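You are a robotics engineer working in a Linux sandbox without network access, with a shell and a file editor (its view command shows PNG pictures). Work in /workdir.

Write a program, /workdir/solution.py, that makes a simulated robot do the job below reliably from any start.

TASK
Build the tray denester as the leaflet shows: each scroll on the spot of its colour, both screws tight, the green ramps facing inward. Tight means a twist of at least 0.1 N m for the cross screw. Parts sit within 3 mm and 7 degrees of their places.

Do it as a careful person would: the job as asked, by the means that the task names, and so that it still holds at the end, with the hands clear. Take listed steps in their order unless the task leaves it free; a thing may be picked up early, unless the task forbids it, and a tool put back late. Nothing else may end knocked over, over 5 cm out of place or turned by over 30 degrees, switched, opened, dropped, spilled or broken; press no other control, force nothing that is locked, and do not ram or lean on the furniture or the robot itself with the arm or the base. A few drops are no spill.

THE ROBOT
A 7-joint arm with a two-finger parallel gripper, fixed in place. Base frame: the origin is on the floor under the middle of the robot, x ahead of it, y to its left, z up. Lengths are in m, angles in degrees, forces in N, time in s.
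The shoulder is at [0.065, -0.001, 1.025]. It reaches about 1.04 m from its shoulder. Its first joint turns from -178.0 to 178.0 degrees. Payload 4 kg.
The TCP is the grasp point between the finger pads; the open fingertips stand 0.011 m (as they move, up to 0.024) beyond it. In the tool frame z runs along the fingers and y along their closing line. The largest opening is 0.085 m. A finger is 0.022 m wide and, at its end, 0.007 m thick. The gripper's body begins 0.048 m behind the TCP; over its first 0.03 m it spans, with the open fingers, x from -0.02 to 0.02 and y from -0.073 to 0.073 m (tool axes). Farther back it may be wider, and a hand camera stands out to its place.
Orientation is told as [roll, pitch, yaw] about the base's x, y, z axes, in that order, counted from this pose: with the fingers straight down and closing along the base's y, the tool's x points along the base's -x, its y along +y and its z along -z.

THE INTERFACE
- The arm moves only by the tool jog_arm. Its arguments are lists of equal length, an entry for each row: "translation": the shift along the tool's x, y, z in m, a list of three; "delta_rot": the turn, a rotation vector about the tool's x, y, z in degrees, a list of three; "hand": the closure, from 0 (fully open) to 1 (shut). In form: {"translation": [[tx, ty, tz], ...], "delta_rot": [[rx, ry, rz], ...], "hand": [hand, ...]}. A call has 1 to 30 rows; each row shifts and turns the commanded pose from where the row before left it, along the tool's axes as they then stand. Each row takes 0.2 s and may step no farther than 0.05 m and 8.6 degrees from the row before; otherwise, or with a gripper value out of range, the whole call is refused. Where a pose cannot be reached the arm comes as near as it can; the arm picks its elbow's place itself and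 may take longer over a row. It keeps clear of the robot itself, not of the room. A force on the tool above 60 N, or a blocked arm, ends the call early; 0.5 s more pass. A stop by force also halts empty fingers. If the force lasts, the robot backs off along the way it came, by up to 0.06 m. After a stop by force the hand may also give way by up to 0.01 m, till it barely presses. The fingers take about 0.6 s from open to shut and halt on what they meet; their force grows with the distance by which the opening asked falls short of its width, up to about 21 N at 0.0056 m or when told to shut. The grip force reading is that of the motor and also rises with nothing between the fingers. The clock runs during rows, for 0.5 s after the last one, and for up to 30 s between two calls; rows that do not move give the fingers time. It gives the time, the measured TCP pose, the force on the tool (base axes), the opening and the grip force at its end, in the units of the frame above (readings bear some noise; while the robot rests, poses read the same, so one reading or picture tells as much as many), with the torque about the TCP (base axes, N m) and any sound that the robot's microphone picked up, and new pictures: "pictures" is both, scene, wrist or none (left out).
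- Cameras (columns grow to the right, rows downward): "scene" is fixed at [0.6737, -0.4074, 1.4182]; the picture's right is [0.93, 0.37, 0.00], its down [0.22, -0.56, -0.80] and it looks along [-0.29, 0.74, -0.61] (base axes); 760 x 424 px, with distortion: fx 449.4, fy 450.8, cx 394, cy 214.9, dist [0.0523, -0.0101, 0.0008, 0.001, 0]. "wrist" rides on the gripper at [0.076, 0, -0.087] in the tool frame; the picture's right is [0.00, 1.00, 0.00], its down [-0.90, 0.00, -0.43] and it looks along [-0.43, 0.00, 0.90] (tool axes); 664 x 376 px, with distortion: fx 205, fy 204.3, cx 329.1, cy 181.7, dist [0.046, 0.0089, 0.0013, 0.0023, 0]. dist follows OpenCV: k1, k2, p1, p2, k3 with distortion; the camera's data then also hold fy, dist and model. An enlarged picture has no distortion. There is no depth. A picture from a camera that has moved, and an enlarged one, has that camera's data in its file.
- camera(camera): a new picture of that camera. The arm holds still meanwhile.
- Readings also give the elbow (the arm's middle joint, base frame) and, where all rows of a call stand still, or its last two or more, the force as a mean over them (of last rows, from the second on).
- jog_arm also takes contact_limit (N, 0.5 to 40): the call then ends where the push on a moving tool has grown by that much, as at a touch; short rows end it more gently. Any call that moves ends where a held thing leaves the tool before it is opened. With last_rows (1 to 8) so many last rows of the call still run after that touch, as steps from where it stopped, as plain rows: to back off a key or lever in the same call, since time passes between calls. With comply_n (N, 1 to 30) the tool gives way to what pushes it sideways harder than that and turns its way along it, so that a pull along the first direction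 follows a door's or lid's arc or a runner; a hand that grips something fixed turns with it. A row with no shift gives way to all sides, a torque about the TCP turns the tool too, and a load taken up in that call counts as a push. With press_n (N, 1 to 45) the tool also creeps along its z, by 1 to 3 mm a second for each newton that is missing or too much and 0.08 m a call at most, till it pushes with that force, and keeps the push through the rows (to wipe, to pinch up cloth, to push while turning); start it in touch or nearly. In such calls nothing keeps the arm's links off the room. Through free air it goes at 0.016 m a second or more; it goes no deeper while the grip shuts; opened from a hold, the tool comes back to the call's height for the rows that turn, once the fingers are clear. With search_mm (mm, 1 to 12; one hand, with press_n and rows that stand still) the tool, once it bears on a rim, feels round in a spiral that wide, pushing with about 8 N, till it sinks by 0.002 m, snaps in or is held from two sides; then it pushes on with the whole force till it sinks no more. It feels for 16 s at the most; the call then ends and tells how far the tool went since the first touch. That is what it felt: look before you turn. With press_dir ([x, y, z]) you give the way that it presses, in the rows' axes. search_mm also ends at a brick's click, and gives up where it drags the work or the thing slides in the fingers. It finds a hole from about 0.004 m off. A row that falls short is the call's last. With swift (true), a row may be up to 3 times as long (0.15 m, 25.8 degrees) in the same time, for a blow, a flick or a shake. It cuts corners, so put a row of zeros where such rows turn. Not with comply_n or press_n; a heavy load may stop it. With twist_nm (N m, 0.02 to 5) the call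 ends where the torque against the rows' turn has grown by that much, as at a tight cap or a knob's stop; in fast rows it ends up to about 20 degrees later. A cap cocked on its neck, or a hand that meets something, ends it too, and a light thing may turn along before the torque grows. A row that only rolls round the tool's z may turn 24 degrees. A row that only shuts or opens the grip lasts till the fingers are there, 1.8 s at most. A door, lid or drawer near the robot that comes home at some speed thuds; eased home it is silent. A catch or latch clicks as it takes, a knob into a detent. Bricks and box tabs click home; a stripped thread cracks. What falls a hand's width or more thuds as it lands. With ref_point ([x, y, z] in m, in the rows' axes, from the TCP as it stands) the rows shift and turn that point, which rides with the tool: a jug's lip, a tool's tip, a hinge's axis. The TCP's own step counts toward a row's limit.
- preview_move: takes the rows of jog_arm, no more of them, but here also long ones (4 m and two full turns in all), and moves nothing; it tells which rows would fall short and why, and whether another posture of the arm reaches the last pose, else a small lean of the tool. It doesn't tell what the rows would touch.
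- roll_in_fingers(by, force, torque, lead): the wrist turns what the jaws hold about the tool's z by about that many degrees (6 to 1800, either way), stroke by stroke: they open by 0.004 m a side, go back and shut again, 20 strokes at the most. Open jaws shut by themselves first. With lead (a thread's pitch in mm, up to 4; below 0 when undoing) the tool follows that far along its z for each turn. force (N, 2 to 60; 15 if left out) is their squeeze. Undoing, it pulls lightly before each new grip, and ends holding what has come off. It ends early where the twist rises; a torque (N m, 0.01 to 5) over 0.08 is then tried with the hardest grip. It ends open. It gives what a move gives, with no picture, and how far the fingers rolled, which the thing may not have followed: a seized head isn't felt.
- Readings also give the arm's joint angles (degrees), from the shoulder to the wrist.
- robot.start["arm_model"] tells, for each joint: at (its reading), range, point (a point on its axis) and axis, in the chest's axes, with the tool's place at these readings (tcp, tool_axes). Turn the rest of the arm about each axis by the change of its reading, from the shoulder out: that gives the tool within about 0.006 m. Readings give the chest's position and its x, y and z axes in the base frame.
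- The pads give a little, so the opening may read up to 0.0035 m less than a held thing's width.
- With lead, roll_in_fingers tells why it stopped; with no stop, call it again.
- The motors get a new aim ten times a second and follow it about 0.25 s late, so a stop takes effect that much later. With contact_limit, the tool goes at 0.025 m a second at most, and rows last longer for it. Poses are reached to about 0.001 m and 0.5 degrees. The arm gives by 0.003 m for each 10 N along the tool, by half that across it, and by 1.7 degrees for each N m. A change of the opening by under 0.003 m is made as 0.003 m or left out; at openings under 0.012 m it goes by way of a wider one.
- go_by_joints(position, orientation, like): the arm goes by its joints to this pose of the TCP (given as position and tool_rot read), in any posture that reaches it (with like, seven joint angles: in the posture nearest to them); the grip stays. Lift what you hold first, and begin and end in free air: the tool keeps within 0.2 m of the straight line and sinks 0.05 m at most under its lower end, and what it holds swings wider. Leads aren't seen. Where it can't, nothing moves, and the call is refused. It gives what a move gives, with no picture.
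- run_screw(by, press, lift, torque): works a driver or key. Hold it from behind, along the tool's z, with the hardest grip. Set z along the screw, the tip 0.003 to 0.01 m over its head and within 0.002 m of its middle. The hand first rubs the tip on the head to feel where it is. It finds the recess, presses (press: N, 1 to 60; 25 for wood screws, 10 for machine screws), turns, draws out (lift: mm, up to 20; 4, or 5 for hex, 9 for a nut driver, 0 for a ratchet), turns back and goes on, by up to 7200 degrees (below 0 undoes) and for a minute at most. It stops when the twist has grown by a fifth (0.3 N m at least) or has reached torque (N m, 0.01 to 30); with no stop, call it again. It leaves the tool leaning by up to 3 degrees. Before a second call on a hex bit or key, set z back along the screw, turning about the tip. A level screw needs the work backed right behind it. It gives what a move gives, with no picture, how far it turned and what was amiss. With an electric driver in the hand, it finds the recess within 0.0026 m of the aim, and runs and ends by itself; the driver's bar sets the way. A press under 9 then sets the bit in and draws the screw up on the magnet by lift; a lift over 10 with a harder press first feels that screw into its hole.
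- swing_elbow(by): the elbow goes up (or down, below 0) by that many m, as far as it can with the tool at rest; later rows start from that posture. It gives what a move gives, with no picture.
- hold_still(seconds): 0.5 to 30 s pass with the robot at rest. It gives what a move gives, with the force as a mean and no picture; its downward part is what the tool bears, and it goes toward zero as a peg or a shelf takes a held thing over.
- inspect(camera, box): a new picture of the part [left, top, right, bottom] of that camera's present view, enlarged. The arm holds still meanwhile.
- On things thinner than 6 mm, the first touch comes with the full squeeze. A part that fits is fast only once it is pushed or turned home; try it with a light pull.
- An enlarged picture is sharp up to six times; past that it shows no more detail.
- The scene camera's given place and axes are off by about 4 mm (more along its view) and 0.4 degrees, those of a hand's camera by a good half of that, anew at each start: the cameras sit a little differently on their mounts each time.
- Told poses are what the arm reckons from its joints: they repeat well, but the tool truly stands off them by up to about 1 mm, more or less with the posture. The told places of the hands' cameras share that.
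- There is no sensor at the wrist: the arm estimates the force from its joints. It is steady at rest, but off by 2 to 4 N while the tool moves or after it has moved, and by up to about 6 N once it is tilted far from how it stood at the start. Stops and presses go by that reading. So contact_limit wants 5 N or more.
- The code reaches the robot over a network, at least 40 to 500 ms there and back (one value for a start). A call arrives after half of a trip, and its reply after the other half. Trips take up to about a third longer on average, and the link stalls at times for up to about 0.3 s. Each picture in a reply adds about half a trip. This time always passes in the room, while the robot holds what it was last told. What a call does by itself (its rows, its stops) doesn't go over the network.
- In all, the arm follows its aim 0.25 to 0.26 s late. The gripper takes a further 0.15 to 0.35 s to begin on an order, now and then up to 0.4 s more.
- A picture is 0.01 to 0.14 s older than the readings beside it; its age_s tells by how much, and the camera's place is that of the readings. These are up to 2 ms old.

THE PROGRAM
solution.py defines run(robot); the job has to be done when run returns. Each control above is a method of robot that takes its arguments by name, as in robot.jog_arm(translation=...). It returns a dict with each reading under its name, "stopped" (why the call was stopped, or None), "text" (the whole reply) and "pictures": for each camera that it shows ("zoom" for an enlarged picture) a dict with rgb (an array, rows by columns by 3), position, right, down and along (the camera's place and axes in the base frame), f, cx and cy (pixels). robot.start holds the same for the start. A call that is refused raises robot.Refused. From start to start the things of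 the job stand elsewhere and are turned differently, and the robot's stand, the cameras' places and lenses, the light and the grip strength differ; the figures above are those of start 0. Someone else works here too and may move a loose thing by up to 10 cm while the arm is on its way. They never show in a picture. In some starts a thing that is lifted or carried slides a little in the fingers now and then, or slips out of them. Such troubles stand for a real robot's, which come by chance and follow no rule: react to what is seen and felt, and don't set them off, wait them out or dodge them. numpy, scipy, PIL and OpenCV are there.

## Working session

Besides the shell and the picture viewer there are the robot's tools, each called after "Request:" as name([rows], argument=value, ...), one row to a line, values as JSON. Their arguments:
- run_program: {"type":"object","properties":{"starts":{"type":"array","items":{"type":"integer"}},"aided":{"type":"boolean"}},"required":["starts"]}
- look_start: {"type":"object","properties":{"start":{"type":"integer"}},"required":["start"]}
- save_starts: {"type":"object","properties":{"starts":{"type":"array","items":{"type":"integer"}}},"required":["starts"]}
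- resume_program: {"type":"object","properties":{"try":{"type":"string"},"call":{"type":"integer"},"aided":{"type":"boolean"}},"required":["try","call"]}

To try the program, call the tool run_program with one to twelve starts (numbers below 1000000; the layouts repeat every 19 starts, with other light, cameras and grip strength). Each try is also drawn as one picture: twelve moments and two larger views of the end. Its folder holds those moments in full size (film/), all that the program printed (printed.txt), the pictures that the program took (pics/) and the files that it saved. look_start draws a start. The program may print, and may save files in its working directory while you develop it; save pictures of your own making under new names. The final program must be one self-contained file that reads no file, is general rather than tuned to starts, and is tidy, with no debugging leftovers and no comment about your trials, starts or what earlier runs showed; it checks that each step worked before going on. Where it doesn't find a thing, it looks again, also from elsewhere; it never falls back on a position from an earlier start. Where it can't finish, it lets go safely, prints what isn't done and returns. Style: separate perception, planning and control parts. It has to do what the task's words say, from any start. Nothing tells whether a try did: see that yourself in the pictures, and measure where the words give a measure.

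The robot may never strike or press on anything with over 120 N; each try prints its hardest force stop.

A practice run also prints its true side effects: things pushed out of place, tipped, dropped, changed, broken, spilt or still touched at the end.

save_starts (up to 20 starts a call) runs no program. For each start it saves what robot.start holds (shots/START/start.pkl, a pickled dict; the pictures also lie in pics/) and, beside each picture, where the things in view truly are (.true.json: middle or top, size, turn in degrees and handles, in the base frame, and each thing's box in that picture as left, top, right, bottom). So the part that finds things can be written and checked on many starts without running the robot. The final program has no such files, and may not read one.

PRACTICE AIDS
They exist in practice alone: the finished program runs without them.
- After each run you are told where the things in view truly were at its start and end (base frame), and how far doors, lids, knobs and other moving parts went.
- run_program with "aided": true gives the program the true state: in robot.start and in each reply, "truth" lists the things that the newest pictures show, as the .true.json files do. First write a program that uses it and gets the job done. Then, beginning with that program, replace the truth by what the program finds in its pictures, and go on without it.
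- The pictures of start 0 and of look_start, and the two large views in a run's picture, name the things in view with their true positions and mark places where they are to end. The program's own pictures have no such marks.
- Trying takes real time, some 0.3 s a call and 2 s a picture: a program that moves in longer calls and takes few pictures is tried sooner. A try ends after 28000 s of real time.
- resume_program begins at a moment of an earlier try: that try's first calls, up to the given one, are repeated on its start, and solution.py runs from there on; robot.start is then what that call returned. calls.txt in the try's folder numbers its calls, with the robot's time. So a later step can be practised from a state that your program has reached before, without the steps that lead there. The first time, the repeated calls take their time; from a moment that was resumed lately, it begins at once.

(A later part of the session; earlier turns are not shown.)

```bash
cd /workdir && cp -r src src_031 2>/dev/null; wc -l src/*.py && cat src/a_geometry.py src/b_kit.py
```

```text
   308 src/a_geometry.py
   283 src/b_kit.py
   521 src/c_perception.py
   389 src/d_planning.py
   137 src/e_control.py
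   505 src/f_job.py
  2143 total
"""Builds the tray denester from the parts on the two boards, in the leaflet's order.

Lengths are in mm and angles in degrees; a pose is a 4 x 4 matrix. The file has five parts:
geometry, the kit's shapes, perception, planning and control, and the job that ties them up.
"""
from contextlib import suppress
from copy import copy
from dataclasses import dataclass, field
from functools import cache, cached_property
from itertools import combinations, product

import cv2
import numpy as np
from scipy.ndimage import map_coordinates, maximum_filter1d
from scipy.optimize import least_squares
from scipy.spatial import ConvexHull, cKDTree
from scipy.spatial.transform import Rotation


class Trouble(Exception):
    """A step didn't work out; it may be tried again."""


class Lost(Exception):
    """The job can't be finished."""


# ======================================================================================
# Geometry
# ======================================================================================

UP = np.array([0.0, 0.0, 1.0])
inverse = np.linalg.inv
length = np.linalg.norm


def rigid(axes, origin):
    pose = np.eye(4)
    pose[:3, :3], pose[:3, 3] = axes, origin
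    return pose


def twist(values):
    """The poses for [x, y, z, rotation vector]; takes one such row or many."""
    values = np.asarray(values, float)
    poses = np.tile(np.eye(4), values.shape[:-1] + (1, 1))
    poses[..., :3, :3] = Rotation.from_rotvec(values[..., 3:], degrees=True).as_matrix()
    poses[..., :3, 3] = values[..., :3]
    return poses


def untwist(pose):
    return np.r_[pose[:3, 3], Rotation.from_matrix(pose[:3, :3]).as_rotvec(degrees=True)]


def at(x=0.0, y=0.0, z=0.0, yaw=0.0):
    return twist([x, y, z, 0, 0, yaw])


def turn(x=0.0, y=0.0, z=0.0):
    return twist([0, 0, 0, x, y, z])


def raised(pose, height):
    return at(z=height) @ pose


def turned_about(point, rotation, pose):
    return at(*point) @ turn(*rotation) @ at(*-np.asarray(point)) @ pose


def carry(pose, points):
    """Points of a pose's frame in the frame outside; many poses give one set each."""
    return points @ np.swapaxes(pose[..., :3, :3], -1, -2) + pose[..., None, :3, 3]


def unit(vectors):
    return vectors / (length(vectors, axis=-1, keepdims=True) + 1e-12)


def yaw_of(pose):
    return bearing(pose[:, 0])


def bearing(vector):
    return np.degrees(np.arctan2(vector[1], vector[0]))


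def angle_between(a, b):
    return np.degrees(np.arctan2(length(np.cross(a, b)), np.dot(a, b)))


def wrapped(angle):
    return (angle + 180) % 360 - 180


def span(limit, step):
    """Evenly spaced values from -limit to limit, the smallest first."""
    count = int(round(limit / step))
    return sorted(np.arange(-count, count + 1) * step, key=abs)


def thinned(features, gap):
    """The indices of those rows that have no earlier one of them within `gap`."""
    tree, free, kept = cKDTree(features), np.ones(len(features), bool), []
    for k, feature in enumerate(features):
        if free[k]:
            kept.append(k)
            free[tree.query_ball_point(feature, gap)] = False
    return kept


def some(rows, count):
    return rows[np.linspace(0, len(rows) - 1, count).astype(int)]


def segment(a, b, spacing):
    """Points along a straight edge, each as [x, y, z, tangent]."""
    a, b = np.asarray(a, float), np.asarray(b, float)
    count = max(1, int(length(b - a) / spacing))
    share = (np.arange(count)[:, None] + 0.5) / count
    return np.c_[a + share * (b - a), np.tile(unit(b - a), (count, 1))]


def circle(x, y, z, radius, spacing=2.0):
    angle = np.linspace(0, 2 * np.pi, max(16, int(6.3 * radius / spacing)), endpoint=False)
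    c, s = np.cos(angle), np.sin(angle)
    return np.c_[x + radius * c, y + radius * s, z + 0 * c, -s, c, 0 * c]


def rectangle(x, y, z, half_x, half_y, spacing=4.0):
    corners = [(x + i * half_x, y + j * half_y, z) for i, j in ((-1, -1), (1, -1), (1, 1), (-1, 1))]
    return np.vstack([segment(corners[k - 1], corners[k], spacing) for k in range(4)])


class Block:
    """A convex solid with flat faces."""

    def __init__(self, corners, spacing=3.0):
        corners = np.array(list(corners), float)
        self.planes = np.unique(ConvexHull(corners).equations.round(5), axis=0)
        on = abs(corners @ self.planes[:, :3].T + self.planes[:, 3]) < 0.01
        self.lines = np.vstack([segment(corners[i], corners[j], spacing)
                                for i, j in combinations(range(len(corners)), 2)
                                if (on[i] & on[j]).sum() > 1])
        self.hull = np.vstack([corners, self.lines[:, :3]])

    def edges(self, eye):
        return self.lines

    def contains(self, points):
        return (points @ self.planes[:, :3].T + self.planes[:, 3]).max(-1) < -0.15


class Lathe:
    """A round solid about z, from (radius, z) pairs going up; `rims` are those that show.

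    `lines` run along it: -1 and 1 are its two sides, and those between are the streaks on shiny metal.
    """

    def __init__(self, profile, rims, spacing=2.0, lines=(-1, 1)):
        self.profile, self.spacing, self.lines = np.array(profile, float), spacing, lines
        self.rims = [circle(0, 0, profile[k][1], profile[k][0], spacing) for k in rims]
        self.hull = np.vstack([circle(0, 0, z, radius, 4)[:, :3] for radius, z in profile])

    def edges(self, eye):
        found = list(self.rims)
        for (r0, z0), (r1, z1) in zip(self.profile, self.profile[1:]):
            if z1 == z0:
                continue
            cosine = (r0 + (r1 - r0) / (z1 - z0) * (eye[2] - z0)) / (np.hypot(*eye[:2]) + 1e-9)
            for side in self.lines if abs(cosine) < 1 else ():
                angle = np.arctan2(eye[1], eye[0]) + side * np.arccos(cosine)
                c, s = np.cos(angle), np.sin(angle)
                found.append(segment((r0 * c, r0 * s, z0), (r1 * c, r1 * s, z1), self.spacing))
        return np.vstack(found or [np.zeros((0, 6))])

    def contains(self, points):
        radius, z = self.profile.T
        limit = np.interp(points[..., 2], z, radius, left=0, right=0)
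        return np.hypot(points[..., 0], points[..., 1]) < limit - 0.15


class Coil:
    """A round ridge that winds about z in whole turns from the x side; `way` is 1 or -1.

    Its edges show only outside the radius `core`.
    """

    def __init__(self, radius, thickness, z0, pitch, turns, way, core=0.0):
        self.radius, self.thickness, self.core = radius, thickness, core
        self.z0, self.pitch, self.turns, self.way = z0, pitch, turns, way
        share = np.linspace(0, turns, 50 * turns)
        c, s = np.cos(2 * np.pi * share), way * np.sin(2 * np.pi * share)
        self.spine = np.c_[radius * c, radius * s, z0 + pitch * share]
        self.course = unit(np.gradient(self.spine, axis=0))
        self.hull = self.spine + thickness * np.c_[c, s, 0 * c]

    def edges(self, eye):
        aside = self.thickness * unit(np.cross(self.course, eye - self.spine))
        flanks = [self.spine + side * aside for side in (-1, 1)]
        edges = np.vstack([np.c_[flank, unit(np.gradient(flank, axis=0))] for flank in flanks])
        return edges[np.hypot(edges[:, 0], edges[:, 1]) > self.core]

    def contains(self, points):
        share = self.way * np.arctan2(points[..., 1], points[..., 0]) / (2 * np.pi) % 1
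        level = (points[..., 2] - self.z0) / self.pitch - share
        off = (level - np.clip(level.round(), 0, self.turns - 1)) * self.pitch
        return np.hypot(np.hypot(points[..., 0], points[..., 1]) - self.radius, off) < self.thickness - 0.15


class Shape:
    """Solids, further edges that lie on them, and upright holes, each as (x, y, z of its rim, radius).

    `bulk` holds further solids, whose edges aren't looked for, and `hollow` is the free room under them.
    """

    def __init__(self, solids=(), marks=(), holes=(), bulk=(), hollow=None):
        self.solids, self.matter = list(solids), list(solids) + list(bulk)
        self.holes, self.hollow = holes, hollow
        self.marks = list(marks) + [circle(*hole, 1.2) for hole in holes]

    def edges(self, eye):
        return np.vstack([solid.edges(eye) for solid in self.solids] + self.marks)

    def contains(self, points):
        inside = np.zeros(points.shape[:-1], bool)
        for solid in self.solids:
            inside |= solid.contains(points)
        for x, y, _, radius in self.holes:
            inside &= np.hypot(points[..., 0] - x, points[..., 1] - y) > radius + 1.5
        return inside

    @cached_property
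    def outline(self):
        """Points on all the edges that may show."""
        eyes = ((900, 0, 0), (0, 900, 0))
        return np.unique(np.vstack([self.edges(np.array(eye, float))[:, :3] for eye in eyes]), axis=0)

    @cached_property
    def surface(self):
        """Points all round the shape, to keep the hand clear of."""
        return np.vstack([solid.hull for solid in self.matter] + ([self.outline[::2]] if self.solids else []))

    @cached_property
    def middle(self):
        return (self.outline.min(0) + self.outline.max(0)) / 2

    def resting(self, attitude):
        """The pose in which the shape, turned to an attitude, rests on the plane z = 0 over the origin."""
        pose = attitude @ at(*-self.middle)
        return raised(pose, -carry(pose, self.surface)[:, 2].min())


def box(half_x, half_y, z0, z1, spacing=3.0, x=0.0, y=0.0):
    return Block(product((x - half_x, x + half_x), (y - half_y, y + half_y), (z0, z1)), spacing)


def peg(x, y, radius, z0, z1):
    return Block(np.vstack([circle(x, y, z, radius)[::2, :3] for z in (z0, z1)]), 6)


class Relief:
    """The heights, mm by mm, of shapes that stand at their poses on a level ground."""

    HALF = 1200

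    def __init__(self, bodies, ground):
        self.bodies = bodies
        self.points = np.vstack([carry(pose, shape.surface) for shape, pose in bodies] or [np.zeros((0, 3))])
        heights = np.full((2 * self.HALF, 2 * self.HALF), ground, np.float32)
        for hull in (carry(pose, solid.hull) for shape, pose in bodies for solid in shape.matter):
            cells, faces = self.cells(hull), np.unique(ConvexHull(hull).equations.round(4), axis=0)
            outline = cv2.convexHull(cells - cells.min(0))
            cover = cv2.fillConvexPoly(np.zeros(np.ptp(cells, axis=0)[::-1] + 1, np.uint8), outline, 1)
            x, y = (np.argwhere(cover)[:, ::-1] + cells.min(0)).T
            a, b, c, d = some(faces[faces[:, 2] > 0.2], 8).T[..., None]
            tops = (-(a * (x - self.HALF) + b * (y - self.HALF) + d) / c).min(0)
            heights[y, x] = np.maximum(heights[y, x], np.minimum(tops, hull[:, 2].max()))
        self.maps = {0: heights}

    def cells(self, points):
        return np.clip(points[..., :2] + self.HALF + 0.5, 0, 2 * self.HALF - 1).astype(np.int32)

    def height(self, points, margin=0):
        """The greatest height within `margin` of each point."""
        if margin not in self.maps:
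            disc = cv2.getStructuringElement(cv2.MORPH_ELLIPSE, (2 * margin + 1, 2 * margin + 1))
            self.maps[margin] = cv2.dilate(self.maps[0], disc)
        cells = self.cells(points)
        return self.maps[margin][cells[..., 1], cells[..., 0]]

    def headroom(self, points, margin=0):
        """How far the points could sink before one touches something."""
        return (points[:, 2] - self.height(points, margin)).min()

    def admits(self, points, slack):
        """Whether all the points are in free air or in a hollow, to within `slack`."""
        free = points[:, 2] > self.height(points) - slack
        for shape, pose in self.bodies:
            if shape.hollow:
                free |= shape.hollow.contains(carry(inverse(pose), points))
        return free.all()

    def contains(self, points):
        return points[..., 2] < self.height(points) - 2


# ======================================================================================
# The kit and the hand: shapes, places and grips
# ======================================================================================

CORNERS = list(product((-1, 1), (-1, 1)))
DOWN = turn(y=180)
BENCH_HEIGHT = 740.0
FINGERTIP = 24.0

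# The base's frame lies in the middle of its plate's top, x along the bench, y away from the robot.
PLATE_HEIGHT = 30.0
POST = np.array([0.0, -64.0, 35.0])
BAR_TOP = 45.0
SLOT_WALL = 67.5
BASE = Shape(marks=[circle(40 * i, 67.3 * j, 0.1, 19.4, 3) for i, j in CORNERS]
             + [circle(80.2 * i, 54.1 * j, 24.6, 10.8) for i, j in CORNERS]
             + [rectangle(40 * i, 64 * j, 11.5, 4.75, 4.75, 3) for i, j in CORNERS]
             + [circle(0, 64 * j, POST[2], 7.5) for j in (-1, 1)]
             + [rectangle(80 * i, 0, 15, 5.5, 14.3, 3) for i in (-1, 1)]
             + [rectangle(0, 0, 0, 67.3, 47, 6)],
             bulk=[solid for i in (-1, 1) for solid in (
                 box(107.5, 22.5, -30, 0, 5, y=69.5 * i), box(20, 47, -30, 0, 5, x=87.5 * i),
                 box(12, 21.5, 0, 15, 4, x=80 * i), peg(0, 64 * i, 7.5, 0, POST[2]))]
             + [solid for i, j in CORNERS for solid in (
                 peg(80 * i, 54 * j, 11, 0, 24.6), box(4.8, 4.8, 0, 11.5, 5, 40 * i, 64 * j),
                 box(11, 11, -30, -24, 6, 118 * i, 72 * j))],
             hollow=box(110, 95, -33, -5))
BASE_PATTERN = [("blue" if i == j else "yellow", PLATE_HEIGHT, [(40 * i, 67 * j, 16, 16, 1)]) for i, j in CORNERS]

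# Every other frame lies in the middle of the thing's underside; the driver's lies at its tip
# and the leaflet's in the middle of its foot.
LEAFLET_SLOPE = np.array([0.0, 145.0, 260.0])  # from the middle of its foot to the middle of its top
LEAFLET = Shape(bulk=[box(222, 9, 0, 32.5 * step, 15, y=18 * step - 17) for step in range(1, 9)])
LEAFLET_FACE = np.array([(x, -12, 0) + share * LEAFLET_SLOPE for x in span(220, 20) for share in np.linspace(0, 1, 12)])
BOARD = Shape([box(130, 70, 0, 20, 6)])
FITTED_BOARD = Shape(BOARD.solids, bulk=[box(3.5, 20, 20, 27, 5, x, -34) for x in (-89, -49, 49, 89)]
                     + [peg(x, 35, 5, 20, 34) for x in (-100, -45)] + [box(10, 19, 20, 34, 5, x, 35) for x in (25, 95)])
BOARD_PATTERN = [("tan", 20, [(0, 0, 130, 70, 1), (-145, 0, 10, 70, -0.25), (145, 0, 10, 70, -0.25),
                              (0, -85, 130, 10, -0.25), (0, 85, 130, 10, -0.25)])]
BAR = Shape([box(53.2, 11.1, 0, 9.9)], holes=[(-40, 0, 9, 4.5), (0, 0, 9, 3.25), (40, 0, 9, 4.5)])
SCREW = Shape([Lathe([(5.35, 16), (5.35, 18.5), (4.3, 19.8)], [1, 2], 0.8)])
WHOLE_SCREW = Shape([Lathe(SCREW.solids[0].profile, [0, 1, 2], 0.8), Lathe([(2.5, 0), (3, 0.5), (3, 16)], [1], 0.8)])
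GUIDE = Shape([Block([(x, y, z) for y in (-19.9, 19.9)
                      for x, z in ((11.9, 14.3), (11.9, 65.8), (3, 65.8), (-11.9, 33.3), (-11.9, 14.3))], 2)])
WHOLE_GUIDE = Shape(GUIDE.solids + [box(5, 13.8, 0, 14.3, 2)])
ROD = Shape([Lathe([(6, 0), (6, 124)], [0, 1], 2.5),
             Lathe([(4, 124), (4, 138.1), (1.55, 140.6)], [1, 2], 1.0)])
FRAME = Shape(marks=[rectangle(0, 0, 9.5, 94, 66), rectangle(0, 0, 9.5, 71.2, 41.5)],
              holes=[(80 * i, 54 * j, 8, 4.3) for i, j in CORNERS],
              bulk=[solid for i in (-1, 1) for solid in (
                  box(94, 12.2, 0, 9.5, 5, y=53.8 * i), box(11.4, 41.5, 0, 9.5, 5, x=82.6 * i))])
FRAME_REST = Shape(bulk=[box(6, 72, 0, 12, 5, x=45 * i) for i in (-1, 1)] + [box(39, 8, 0, 8, 5)])
FRAME_PATTERN = [("red", 21, [(0, -54, 94, 11, 0.25), (0, 54, 94, 11, 0.25), (-82, 0, 11, 42, 0.25),
                              (82, 0, 11, 42, 0.25), (0, 0, 60, 30, -1)])]
DRIVER = Shape([Lathe([(0.5, 0), (3, 4.5), (3, 102.4)], [1], 1.5),
                Lathe([(5, 102.4), (10.5, 103), (12.9, 107), (13, 112), (11.9, 120), (12.3, 127), (15.2, 143),
                       (15.7, 152), (15.9, 194), (15, 199), (10, 202.7)], [-1], 2.5)],
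               [circle(0, 0, 15.3, 3, 1), circle(0, 0, 126.8, 12.3), circle(0, 0, 187.7, 15.9)])
BIT = Shape([Lathe([(3, 4.5), (3, 40)], [], 0.8)],
            [circle(0, 0, 16.5, 3, 0.4)] + [segment((0, 3 * j, 4.4), (0, j, 3), 0.4) for j in (-1, 1)])
DRIVER_PATTERN = [("blue", 18, [(43, 0, 10, 9, 1)]), ("dark", 18, [(0, 0, 26, 11, 1), (0, 30, 26, 6, -0.3), (0, -30, 26, 6, -0.3)]),
                  ("blue", 18, [(-38, 0, 6, 10, 1)])]
DRIVER_GRIP = 156.0
DRIVER_WIDTH = 31.7
DRIVER_LYING = at(DRIVER_GRIP, 0, 6.6) @ turn(y=-86.5)


def scroll_shape(way):
    return Shape([Lathe([(15.5, 0), (15.5, 32.5), (14.1, 34)], [0, 1]),
                  Lathe([(4, 34), (4, 46), (2.5, 47.6)], [1, 2], 1.0),
                  Coil(17.2, 1.25, 3.4, 8.85, 3, way, 17.6)])


def scroll_likeness(way):
    """A scroll as it shows from all sides."""
    return Shape([Lathe([(15.5, 0), (15.5, 32.5), (14.1, 34)], [0, 1], 1.2),
                  Lathe([(4, 34), (4, 46), (2.5, 47.6)], [1], 1.0, (-1, 0, 1)),
                  Coil(16.1, 2.2, 3.4, 8.85, 3, way)], [rectangle(0, 0, 0, 5, 5, 0.8)])


def rod_likeness(lines):
    return Shape([Lathe([(6, 0), (6, 124)], [], 1 + 0.6 * len(lines), lines),
                  Lathe([(4, 124), (4, 138.1), (1.55, 140.6)], [1], 0.5 * len(lines), lines)],
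                 [circle(0, 0, z, 6, 0.9) for z in (0, 124)])


def finger_extent(z, opening):
    """How far a finger reaches along the tool's x and y at a level of the tool's z."""
    knuckle, half = 61 + opening / 7, opening / 2
    return (np.interp(z, [-48, -15, -14], [20, 18, 11]),
            np.interp(z, [-48, -15, 14, 23], [knuckle, half + 27, half + 13, half + 7]))


def finger_gap(points, opening):
    """How far points in the tool's frame are from the fingers and the gripper; inside is below 0."""
    x, y, z = abs(points[..., 0]), abs(points[..., 1]), points[..., 2]
    wide, outer = finger_extent(z, opening)
    return np.max([x - wide, y - outer, np.where(z > -48, opening / 2, -99) - y, z - 23, -78 - z], axis=0)


def hand_gap(points, opening):
    """The same for the whole hand, with its body and its camera."""
    x, y, z = np.moveaxis(points, -1, 0)
    body = np.maximum(np.hypot(x, y) - 46, z + 70)
    camera = np.max([abs(x - 15) - 80, abs(y) - 32, z + 72], axis=0)
    return np.min([finger_gap(points, opening), body, camera], axis=0)


@cache
def hand_points(opening):
    """Points all over the hand, in the tool's frame."""
    points = list(product(np.linspace(-65, 95, 21), np.linspace(-32, 32, 9), [-72]))
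    points += [point for z in range(-70, -360, -12) for point in circle(0, 0, z, 48, 12)[:, :3]]
    for z in (23.5, 19, 14, 7, 0, -7, -15, -25, -36, -48, -60):
        wide, outer = finger_extent(z, opening)
        across = np.linspace(opening / 2, outer, 3 + int(24 - z) // 12)
        points += product(np.linspace(-wide, wide, 7), np.r_[across, -across], [z])
    return np.array(points)


def grips(point, pad, spins, pitches=(0,), cost=0.0):
    """Poses of the hand, with their costs, that have `point` between the pads, `pad` beyond the TCP."""
    return [(at(*point, spin) @ DOWN @ turn(y=pitch) @ at(z=-pad - 0.1 * abs(pitch)), cost + 0.5 * abs(pitch))
            for spin, pitch in product(spins, pitches)]


def pinches(heights, best, width, spins=(0,), x=0.0):
    """Frames with y along a closing line through a part, each with the part's width there and a cost."""
    return [(at(x, 0, z, spin), width, 0.3 * abs(z - best)) for z, spin in product(heights, spins)]


@dataclass(eq=False)
class Astray:
    """How a sort of part is found and taken when it has left its holder."""
    likenesses: list        # its shape for the search: first the one that is found most easily, last the truest
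    cell: float             # the step of the search
    extent: tuple           # its half sizes along those axes whose direction shows
    lies: list              # the attitudes in which it can rest
    pinches: list           # where it can be gripped, the best first
    tint: tuple = None      # what shows on it, a colour or "glint", and lines inside it along which that shows
    faint: float = 0.0      # by how much its edges show less than those of other parts
    lays: list = ()         # the attitudes in which it may be laid down to be gripped anew, the best first
    shallower: float = 6.0  # how much higher than in its holder it may be gripped
    hole: float = 0.0       # the depth of its hole in the holder
    fall: float = 0.0       # how much of that it slides down by itself
    ways: tuple = (0, 180)  # the turns about its z with which it goes back into the holder
    round: bool = False

    @cached_property
    def attitudes(self):
        """Its lies in all directions and tilted, as finely as the search needs."""
        tilts = sorted((tilt for tilt in product(span(33, 3), repeat=2) if length(tilt) < 34), key=length)
        yaws = twist([(0, 0, 0, 0, 0, yaw) for yaw in range(0, 360, 2)])
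        spins = (0, 90, 180, 270) if self.round and self.extent[0] else (0,)
        poses = np.concatenate([turn(*tilt) @ yaws @ lie @ at(yaw=spin)
                                for tilt, lie, spin in product(tilts, self.lies, spins)])
        return poses[thinned((poses[:, :3, :3] * self.extent).reshape(-1, 9), 2.2 * self.cell)]

    def righted(self, pose):
        """The same pose, but with its x upward if it is round and doesn't stand upright."""
        return pose @ at(yaw=bearing(pose[2])) if self.round and pose[2, 2] < 0.7 else pose

    def tilt(self, pose):
        """By how much a pose is tilted from the nearest lie."""
        if self.round:
            return min(abs(angle_between(pose[2, :3], UP) - angle_between(lie[2, :3], UP)) for lie in self.lies)
        return min(angle_between(pose[2, :3], lie[2, :3]) for lie in self.lies)


@dataclass(eq=False)
class Kind:
    """What all parts of one sort share."""
    name: str
    shape: Shape     # as it shows in its holder and in its seat
    whole: Shape
    colour: str      # "" for bare metal or white
    width: float     # between the pads
    depth: float     # how far it goes into its seat
    spins: tuple     # turns about z with which it fits its seat
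    play: tuple      # how far it may sit from its place in its holder
    clarity: float   # the share of its edges that has to show there
    grips: list
    astray: Astray


ROUND = tuple(range(0, 360, 45))
ANY_WAY = tuple(span(180, 15)[:-1])
LYING = turn(y=-90)
SCROLLS = {colour: Kind(
    f"{colour} scroll", scroll_shape(way), scroll_shape(way), colour, 35.3, 12, (0,), (3, 3, 0.5, 0.2, 0.2, 0.3), 0.7,
    grips((0, 0, 20), 12.5, (35, 145), span(10, 10)) + grips((0, 0, 20), 12.5, (215, 325), span(10, 10), 10),
    Astray([scroll_likeness(way)], 2, (4, 0, 26), [at(), LYING, turn(y=-150)],
           pinches((23, 28, 16), 23, 35.3) + pinches((23,), 23, 35.3, (45, -45, 90, -90)),
           (colour, [circle(0, 0, z, 13) for z in (3, 17, 31)]), lays=[LYING], shallower=12, ways=ANY_WAY, round=True))
    for colour, way in (("blue", -1), ("yellow", 1))}
BARS = Kind(
    "bearing bar", BAR, BAR, "", 22, 13, (0, 180), (3, 3, 0.5, 0.2, 0.2, 3), 0.7,
    [grip for x in span(8, 8) for grip in grips((x, 0, 5), 16, (0, 180), span(10, 10), 0.5 * abs(x))],
    Astray([BAR], 2, (53, 11, 0), [at(), turn(x=90)], [(at(x, 0, 5), 22, 0.3 * abs(x)) for x in span(48, 16)]))
SCREWS = Kind(
    "cross screw", SCREW, WHOLE_SCREW, "", 10.4, 11, ROUND, (3, 3, 0.3, 0.01, 0.01, 0.01), 0.6,
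    grips((0, 0, 18), 21, ROUND),
    Astray([WHOLE_SCREW], 1, (0, 0, 12), [turn(y=-79), DOWN],
           pinches((17.3,), 17.3, 10.4) + [(at(z=10) @ turn(x=90), 19.6, 15), (at(z=7), 6, 25)],
           ("glint", [circle(0, 0, z, radius) for z, radius in ((2, 2), (7, 2), (12, 2), (18, 4))]),
           faint=0.15, lays=[turn(y=-79)], shallower=1, hole=13, fall=8.5, ways=ANY_WAY, round=True))
GUIDE_LIES = [turn(y=90), turn(x=90), turn(x=-90), turn(y=-115)]
GUIDES = Kind(
    "end guide", GUIDE, WHOLE_GUIDE, "green", 40, 13, (0,), (3, 3, 0.5, 0.5, 0.5, 3), 0.7,
    grips((5, 0, 45), 13, (0,), span(24, 6)) + grips((5, 0, 45), 13, (180,), span(24, 6), 3),
    Astray([WHOLE_GUIDE], 3, (0, 20, 30), [at()] + GUIDE_LIES,
           pinches((38,), 38, 40, x=3) + pinches((28, 20), 28, 23.8, (90,)) + pinches((26, 50), 38, 40, x=4)
           + [(at(0, y, 26, 90), 23.8, 12) for y in (-13, 13)],
           ("green", [rectangle(x, 0, z, half, 17) for x, z, half in ((0, 17, 9), (0, 32, 9), (7.5, 63, 2))]),
           lays=GUIDE_LIES, shallower=12, hole=12, fall=5.5))
RODS = Kind(
    "guide rod", ROD, ROD, "", 11.9, 25, ROUND, (3, 3, 0.5, 1, 1, 0.01), 0.65,
    grips((0, 0, 107), 12, (90, 270), span(24, 6)),
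    Astray([rod_likeness((-1, -0.3, 0, 0.3, 1)), rod_likeness((-1, 1))], 2, (0, 0, 70), [at(), LYING],
           pinches((70, 84, 56, 98, 112, 42, 28), 70, 11.9), lays=[LYING], shallower=12, hole=17, fall=7.5, ways=ANY_WAY, round=True))
FRAMES = Kind(
    "top frame", FRAME, FRAME, "red", 23.5, 17, (0, 180), (3, 3, 0.7, 0.2, 0.2, 3), 0.5,
    [grip for side in (-1, 1) for grip in grips((0, 54 * side, 5), 13, (0, 180), span(24, 6))
     + grips((82.6 * side, 0, 5), 13, (90, 270), span(30, 6), 6)],
    Astray([FRAME], 4, (94, 66, 0), [at()],
           [(at(yaw=yaw) @ at(x, y, 5), 23.5, 0.2 * (abs(x) + y - 54))
            for yaw, y in ((0, 54), (180, 54), (90, 82.6), (270, 82.6)) for x in span(22, 22)],
           ("red", [rectangle(0, 0, 5, 82.6, 54)])))
DRIVERS = Kind(
    "driver", DRIVER, DRIVER, "", DRIVER_WIDTH, 0, (0,), (3, 3, 0.5, 0.01, 0.2, 3), 0.5, [],
    Astray([DRIVER], 3, (0, 0, 100), [turn(y=-86.5)], pinches((156, 170, 184), 156, DRIVER_WIDTH),
           ways=span(42, 6), round=True))


@dataclass(eq=False)
class Holder:
    """What lies loose on the bench and holds parts. It is found by `shape`, which lies on its spot as `lie`."""
    name: str
    shape: Shape
    pattern: list
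    body: Shape
    lie: np.ndarray = field(default_factory=at)
    ways: tuple = (0,)
    pose: np.ndarray = None


@dataclass(eq=False)
class Part:
    """`rest` is its pose on its holder's spot and `seat` its pose on the base."""
    kind: Kind
    holder: Holder
    rest: np.ndarray
    seat: np.ndarray = None
    held: np.ndarray = None       # its pose in the tool's frame, while it is in the hand
    last_near: np.ndarray = None  # the point near which it lies, once it has left its holder
    placed: bool = False
    misses: list = field(default_factory=list)  # points at which it seemed to lie but couldn't be had

    @property
    def at_rest(self):
        return self.held is None and self.last_near is None and not self.placed


def parts_list():
    """The parts in the leaflet's order."""
    left = Holder("board with the scrolls and rods", BOARD, BOARD_PATTERN, BOARD)
    right = Holder("board with the bars, screws and guides", BOARD, BOARD_PATTERN, FITTED_BOARD)
    frame = Holder("top frame", FRAME, FRAME_PATTERN, FRAME_REST, at(z=12))
    far_first = ((1, 1), (-1, 1), (1, -1), (-1, -1))
    row = (99, 33, -33, -99)
    return ([Part(SCROLLS["blue" if i == j else "yellow"], left, at(x, -35, 20), at(40 * i, 64 * j))
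             for x, (i, j) in zip(row, far_first)]
            + [Part(BARS, right, at(-69 * j, -35, 27), at(0, 64 * j, POST[2])) for j in (1, -1)]
            + [Part(SCREWS, right, at(x, 35, 21), at(0, 64 * j, 34)) for x, j in ((-100, 1), (-45, -1))]
            + [Part(GUIDES, right, at(x, 35, 22), at(yaw=yaw) @ at(80, 0, 2)) for x, yaw in ((25, 180), (95, 0))]
            + [Part(RODS, left, at(x, 35, 3), at(80 * i, 54 * j)) for x, (i, j) in zip(row, far_first)]
            + [Part(FRAMES, frame, frame.lie, at(z=124))])


def driver_part():
    return Part(DRIVERS, Holder("driver", DRIVER, DRIVER_PATTERN, None, DRIVER_LYING, (0, 180)), DRIVER_LYING)
```

```bash
cd /workdir && sed -n 1,330p src/c_perception.py
```

```text
# ======================================================================================
# Perception
# ======================================================================================

# Hue (from, to), saturation (from, to), brightness (from, to).
COLOURS = {
    "blue": (200, 250, 0.40, 1.0, 0.10, 1.0),
    "yellow": (34, 66, 0.60, 1.0, 0.20, 1.0),
    "green": (95, 165, 0.40, 1.0, 0.10, 1.0),
    "red": (340, 372, 0.50, 1.0, 0.15, 1.0),
    "tan": (15, 70, 0.17, 0.60, 0.15, 1.0),
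    "dark": (0, 360, 0.0, 0.50, 0.0, 0.27),
}


def sight_lines(edges, eye):
    return edges[:, None, :3] + (eye - edges[:, None, :3]) * np.geomspace(0.003, 0.9, 70)[:, None]


class View:
    """A picture with its camera's pose: the told one, or that of `mount` on the hand at `tool`."""

    def __init__(self, picture, tool=None, mount=None, opening=0.0):
        if tool is None:
            axes = np.column_stack([picture[name] for name in ("right", "down", "along")])
            self.camera = rigid(Rotation.from_matrix(axes).as_matrix(), 1000 * np.array(picture["position"]))
        else:
            self.camera = tool @ mount
        self.rgb = np.asarray(picture["rgb"], np.float32) / 255
        self.focal = np.array([picture["f"], picture.get("fy", picture["f"])])
        self.middle = np.array([picture["cx"], picture["cy"]])
        self.lens = picture.get("dist")
        self.size = np.array(self.rgb.shape[1::-1])
        self.tool, self.opening = tool, opening
        self.screens = []  # shapes, with their poses, that may hide what is looked for
        self.fields, self.masks = {}, {}
        self.blot = np.zeros(self.rgb.shape[:2], np.float32)  # where the edges of known things were taken out

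    def pixels(self, points):
        """Where points, given in the camera's frame, show."""
        depth = np.maximum(points[..., 2], 1e-3)
        a, b = np.clip(points[..., 0] / depth, -5, 5), np.clip(points[..., 1] / depth, -5, 5)
        if self.lens is not None:
            k1, k2, p1, p2, k3 = self.lens
            r = a * a + b * b
            gain = np.maximum(1 + r * (k1 + r * (k2 + r * k3)), 0.7)
            a, b = (a * gain + 2 * p1 * a * b + p2 * (r + 2 * a * a),
                    b * gain + 2 * p2 * a * b + p1 * (r + 2 * b * b))
        return np.stack([a, b], -1) * self.focal + self.middle

    def project(self, points):
        return self.pixels(carry(inverse(self.camera), points))

    def inside(self, pixels, margin=0):
        return ((pixels >= margin) & (pixels <= self.size - 1 - margin)).all(-1)

    @cached_property
    def lab(self):
        lab = cv2.cvtColor(self.rgb, cv2.COLOR_RGB2Lab) * np.float32([1, 1.5, 1.5])
        return cv2.GaussianBlur(lab, (0, 0), 1.0)

    @cached_property
    def slopes(self):
        return [cv2.Sobel(self.lab, -1, *order, scale=0.25) for order in ((1, 0), (0, 1))]

    @cached_property
    def grain(self):
        """The contrast from which on an edge counts."""
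        return max(1.5, 2.5 * float(np.median(length(self.slopes[0], axis=2))))

    @cached_property
    def hsv(self):
        """Hue, saturation and brightness, with the colour cast taken out."""
        rgb = cv2.GaussianBlur(self.rgb, (0, 0), 0.7)
        top, bottom = rgb.max(2), rgb.min(2)
        grey = rgb[(bottom > 0.7 * top) & (top > 0.2) & (top < 0.9)]
        if len(grey) > 1000:
            rgb = rgb / np.median(grey / grey.mean(1, keepdims=True), axis=0)
        return np.moveaxis(cv2.cvtColor(np.clip(rgb, 0, 1), cv2.COLOR_RGB2HSV), -1, 0)

    def mask(self, colour):
        """Where a colour shows; "glint" stands for the many small contrasts on shiny metal."""
        if colour == "glint":
            return np.float32(np.hypot(*(slope[..., 0] for slope in self.slopes)) > 1.5 * self.grain)
        if colour not in self.masks:
            hue, saturation, value = self.hsv
            h0, h1, s0, s1, v0, v1 = COLOURS[colour]
            self.masks[colour] = np.float32(((hue - h0) % 360 <= h1 - h0) & (saturation >= s0) & (saturation <= s1)
                                            & (value >= v0) & (value <= v1))
        return self.masks[colour]

    def without(self, bodies):
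        """A copy from which the edges of known things and the leaflet's print are taken out."""
        view, sheet = copy(self), np.zeros_like(self.blot)
        view.blot, view.fields, view.grain = np.zeros_like(self.blot), {}, self.grain
        for shape, pose in bodies:
            relative = inverse(self.camera) @ pose
            if shape is LEAFLET:
                points = carry(relative, LEAFLET_FACE)
                if (points[:, 2] > 30).any():
                    cv2.fillConvexPoly(sheet, cv2.convexHull(np.int32(self.pixels(points[points[:, 2] > 30]))), 1)
            elif len(edges := self.visible_edges(Shape(shape.matter, shape.marks), relative)):
                ends = [self.pixels(carry(relative, edges[:, :3] + far * edges[:, 3:])) for far in (-2.5, 2.5)]
                width = 1 + int(2.5 * np.median(self.scale(relative, edges)))
                cv2.polylines(view.blot, np.int32(np.stack(ends, 1).round()), False, 1, width)
        view.slopes = [slope * ((1 - view.blot) * (1 - sheet))[..., None] for slope in self.slopes]
        return view

    def visible_edges(self, shape, relative):
        """The edges that show of a shape whose pose in the camera's frame is `relative`."""
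        eye = inverse(relative)[:3, 3]
        edges = shape.edges(eye)
        edges = edges[self.inside(self.pixels(carry(relative, edges[:, :3])), 4)]
        rays = sight_lines(edges, eye)
        hidden = shape.contains(rays).any(1)
        rays = carry(self.camera @ relative, rays)
        for screen, pose in self.screens:
            hidden |= screen.contains(carry(inverse(pose), rays)).any(1)
        if self.tool is not None:
            hidden |= (finger_gap(carry(inverse(self.tool), rays), self.opening) < 0).any(1)
        return edges[~hidden]

    def traces(self, edges, relative):
        """The pixels of edges and the directions across them."""
        here = self.pixels(carry(relative, edges[:, :3]))
        along = unit(self.pixels(carry(relative, edges[:, :3] + 0.1 * edges[:, 3:])) - here)
        return here, along[..., ::-1] * [1, -1]

    def nearest_edges(self, here, across, reach):
        """How far across from each pixel the picture has an edge, and whether it has one."""
        steps = np.arange(-np.ceil(reach) - 1.5, np.ceil(reach) + 1.6, 0.5)
        along = across[:, ::-1] * [1, -1]
        spots = (here[:, None, None] + across[:, None, None] * steps[:, None, None]
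                 + along[:, None, None] * np.array([-1.5, 0, 1.5])[:, None])
        profile = np.stack([map_coordinates(self.lab[..., k], [spots[..., 1], spots[..., 0]], order=1,
                                            mode="nearest").mean(2) for k in range(3)], -1)
        contrast = length(profile[:, 4:] - profile[:, :-4], axis=2)
        before, peak, after, steps = contrast[:, :-2], contrast[:, 1:-1], contrast[:, 2:], steps[3:-3]
        merit = np.sqrt(peak) * np.exp(-(steps / reach) ** 2)
        merit *= (peak >= before) & (peak > after) & (peak > self.grain)
        best = np.arange(len(here)), merit.argmax(1)
        fine = 0.25 * (before - after) / np.minimum(before + after - 2 * peak, -1e-6)
        return (steps + fine)[best], merit[best] > 0

    def scale(self, relative, edges):
        """Pixels to a mm at these edges."""
        return self.focal[0] / np.maximum(carry(relative, edges[:, :3])[:, 2], 20)

    def support(self, shape, pose, slack=0.45):
        """The share of a shape's edges that the picture bears out."""
        relative = inverse(self.camera) @ pose
        edges = self.visible_edges(shape, relative)
        if len(edges) < 12:
            return 0.0
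        tolerance = np.maximum(1.0, slack * self.scale(relative, edges))
        here, across = self.traces(edges, relative)
        offset, found = self.nearest_edges(here, across, tolerance.mean() + 0.5)
        slope_x, slope_y = (cv2.remap(s, np.float32(here + across * offset[:, None])[None], None, cv2.INTER_LINEAR)[0]
                            for s in self.slopes)
        crosswise = length(slope_x * across[:, :1] + slope_y * across[:, 1:], axis=1)
        lengthwise = length(slope_x * across[:, 1:] - slope_y * across[:, :1], axis=1)
        return float(np.mean(found & (abs(offset) < tolerance) & (crosswise > 1.7 * lengthwise)))

    def grain_field(self, blur, point):
        """The doubled direction across the picture's edges, blurred by so many mm at a point."""
        sigma = max(0.7, round(2 * blur * self.scale(inverse(self.camera), point[None])[0]) / 2)
        if sigma not in self.fields:
            gx, gy = self.slopes
            xx, yy, xy = (gx * gx).sum(2), (gy * gy).sum(2), (gx * gy).sum(2)
            weight = 1 / (xx + yy + (2 * self.grain) ** 2)
            self.fields[sigma] = cv2.GaussianBlur(np.dstack([(xx - yy) * weight, 2 * xy * weight]), (0, 0), sigma)
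        return self.fields[sigma]

    def agreement(self, edges, trials, field):
        """How well edges, at each of many poses, run with a field of the picture's edges."""
        scores = []
        for batch in np.array_split(trials, 1 + len(trials) // 2000):
            here, across = self.traces(edges[::1 + len(edges) // 160], inverse(self.camera) @ batch)
            found = cv2.remap(field, np.float32(here), None, cv2.INTER_LINEAR)
            nx, ny = across[..., 0], across[..., 1]
            scores.append((found[..., 0] * (nx * nx - ny * ny) + found[..., 1] * 2 * nx * ny).mean(1))
        return np.concatenate(scores)

    def rank(self, shape, pose, trials, blur):
        """The poses among `trials`, all near `pose`, by how well their edges meet the picture's."""
        edges = self.visible_edges(shape, inverse(self.camera) @ pose)
        if len(edges) < 12:
            return trials
        field = self.grain_field(blur, carry(pose, edges[:, :3]).mean(0))
        return trials[np.argsort(-self.agreement(edges, trials, field))]

    def sample(self, image, points):
        return cv2.remap(image, np.float32(self.project(points)), None, cv2.INTER_LINEAR)


def adjust(views, shape, relatives, spread, reaches):
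    """Fits values so that a shape's edges meet those of the views.

    `relatives(values)` gives the shape's pose in each camera's frame, `spread` how far each value
    may be from zero, and `reaches` how far (mm) edges are looked for in each round.
    """
    spread = np.maximum(spread, 1e-4)
    values = np.zeros(len(spread))
    for reach in reaches:
        matches = []
        for view, relative in zip(views, relatives(values)):
            edges = view.visible_edges(shape, relative)
            if len(edges) < 12:
                return values
            scale = view.scale(relative, edges)
            here, across = view.traces(edges, relative)
            offset, found = view.nearest_edges(here, across, max(1.5, reach * np.median(scale)))
            matches.append((edges[found, :3], (here + across * offset[:, None])[found],
                            (across / scale[:, None])[found]))

        def misfit(trial):
            return np.concatenate([((view.pixels(carry(relative, points)) - target) * across).sum(1)
                                   for view, relative, (points, target, across)
                                   in zip(views, relatives(trial), matches)])

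        error = misfit(values)
        slope = np.column_stack([(misfit(values + 0.01 * step) - error) / 0.01 for step in np.eye(len(values))])
        change = np.zeros(len(values))
        for _ in range(6):
            weight = 1 / (1 + ((error + slope @ change) / (0.3 * reach)) ** 2) / 0.5 ** 2
            change = -np.linalg.solve(slope.T * weight @ slope + np.diag(spread ** -2),
                                      slope.T * weight @ error + values / spread ** 2)
        values += change
    return values


def fit(view, shape, guess, spread, search=(), frame=None):
    """The pose near `guess` at which a shape meets the picture, and the support for it.

    `spread` and `search` are shifts and turns along the axes of `frame` (the shape's own if left
    out): how freely the fit may move, and the values that are tried first.
    """
    frame = guess if frame is None else frame
    own = inverse(frame) @ guess
    starts = [frame]
    if len(search):
        step = max(1.0, min(np.diff(np.unique(search[0])), default=1.0))
        ranked = view.rank(shape, guess, frame @ twist(list(product(*search))) @ own, 0.5 * step)
        probe, starts = shape.outline[::1 + len(shape.outline) // 12], []
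        for trial in ranked[:300]:
            if len(starts) < 3 and all(length(carry(trial, probe) - carry(start @ own, probe), axis=1).max() > 2.5 * step
                                       for start in starts):
                starts.append(trial @ inverse(own))
    results = []
    for start in starts:
        seen = inverse(view.camera) @ start
        values = adjust([view], shape, lambda v: [seen @ twist(v) @ own], spread, (2.0, 1.2, 0.8, 0.6))
        pose = start @ twist(values) @ own
        results.append((pose, view.support(shape, pose)))
    return max(results, key=lambda result: result[1])


def spot(view, pattern, around, radius, yaws, cell=3.0):
    """The likeliest places of a colour pattern on the level of the pose `around`, with scores.

    A pattern lists (colour, height, patches); a patch is (x, y, half length, half width, weight).
    """
    extent = max(np.hypot(abs(x) + a, abs(y) + b) for *_, patches in pattern for x, y, a, b, _ in patches)
    near = np.arange(-np.ceil(extent / cell), np.ceil(extent / cell) + 1) * cell
    wide = np.arange(-np.ceil((radius + extent) / cell), np.ceil((radius + extent) / cell) + 1) * cell
    ground = np.stack(np.meshgrid(wide, wide, [0.0]), -1)[:, :, 0] + around[:3, 3]
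    layers = [view.sample(view.mask(colour), ground + height * UP) for colour, height, _ in pattern]
    grid = np.stack(np.meshgrid(near, near, [0.0]), -1)[:, :, 0]
    best, best_yaw = np.zeros(ground.shape[:2]), np.zeros(ground.shape[:2])
    for yaw in yaws:
        local, score = carry(at(yaw=-yaw), grid), 1.0
        for layer, (_, _, patches) in zip(layers, pattern):
            kernel = 0.0
            for x, y, a, b, weight in patches:
                cover = np.clip((np.array([a, b]) - abs(local[..., :2] - (x, y))) / cell + 0.5, 0, 1).prod(-1)
                kernel = kernel + weight * cover / cover.sum()
            response = cv2.filter2D(layer, -1, np.float32(kernel), borderType=cv2.BORDER_CONSTANT)
            score = score * np.maximum(response, 0.02) ** (1 / len(pattern))
        best_yaw[score > best] = yaw
        best = np.maximum(best, score)
    best[length(ground - around[:3, 3], axis=2) > radius] = 0
    found = []
    while len(found) < 3 and best.max() > 0.2:
        k = np.unravel_index(best.argmax(), best.shape)
        found.append((at(*ground[k], best_yaw[k]), best[k]))
        best[length(ground - ground[k], axis=2) < 0.6 * extent] = 0
    return found


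def sight(view, holder, pattern, around, radius):
    """The spot at which a holder shows in a picture of the hand's camera, or None."""
    yaws = range(0, 360, 4) if holder.pose is None else yaw_of(holder.pose) + np.array(span(72, 4))
    search = span(12, 2), span(12, 2), [0], [0], [0], span(6, 1.5)
    best, needed = None, 0.55
    for (level, _), way in product(spot(view, pattern, around, radius, yaws), holder.ways):
        level = level @ at(yaw=way)
        pose, support = fit(view, holder.shape, level @ holder.lie, (6, 6, 0.01, 0.01, 0.01, 4), search, level)
        if support > needed and view.inside(view.project(carry(pose, holder.shape.outline))).mean() > 0.6:
            best, needed = pose @ inverse(holder.lie), support
    return best


def find_leaflet(views, bench):
    """The pose, behind the middle of the bench, at which a white sheet stands out best along its foot and sides."""
    trials = bench @ at(40, 190) @ twist(list(product(span(160, 8), span(96, 8), [0], [0], [0], span(30, 3))))
    foot = np.linspace(-200, 200, 30)[:, None] * (1, 0, 0)
    side = np.linspace(0.05, 0.95, 12)[:, None] * LEAFLET_SLOPE
    inside = np.vstack([foot + 0.02 * LEAFLET_SLOPE, side + (203, 0, 0), side - (203, 0, 0)])
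    outside = np.vstack([foot - (0, 10, 0), side + (220, 0, 0), side - (220, 0, 0)])
    score = 0
    for view in views:
        lighter, darker = (view.sample(view.lab[..., 0], carry(trials, points)) for points in (inside, outside))
        score = score + (np.clip(lighter - darker, -10, 15) * (darker > 20)).sum(1)
    return trials[score.argmax()]


def has_colour(view, kind, pose):
    """Whether a part that is thought to be at `pose` shows in its own colour there."""
    if not kind.colour:
        return True
    pixels = view.project(carry(pose, kind.shape.outline))
    pixels = np.int32(pixels[view.inside(pixels)])
    wide = cv2.dilate(view.mask(kind.colour), np.ones((7, 7)))
    return len(pixels) > 0 and wide[pixels[:, 1], pixels[:, 0]].mean() > 0.4


def capped(field):
    """A field of edges in which all clear edges count the same."""
    return field / np.maximum(length(field, axis=2, keepdims=True), 0.5)
```

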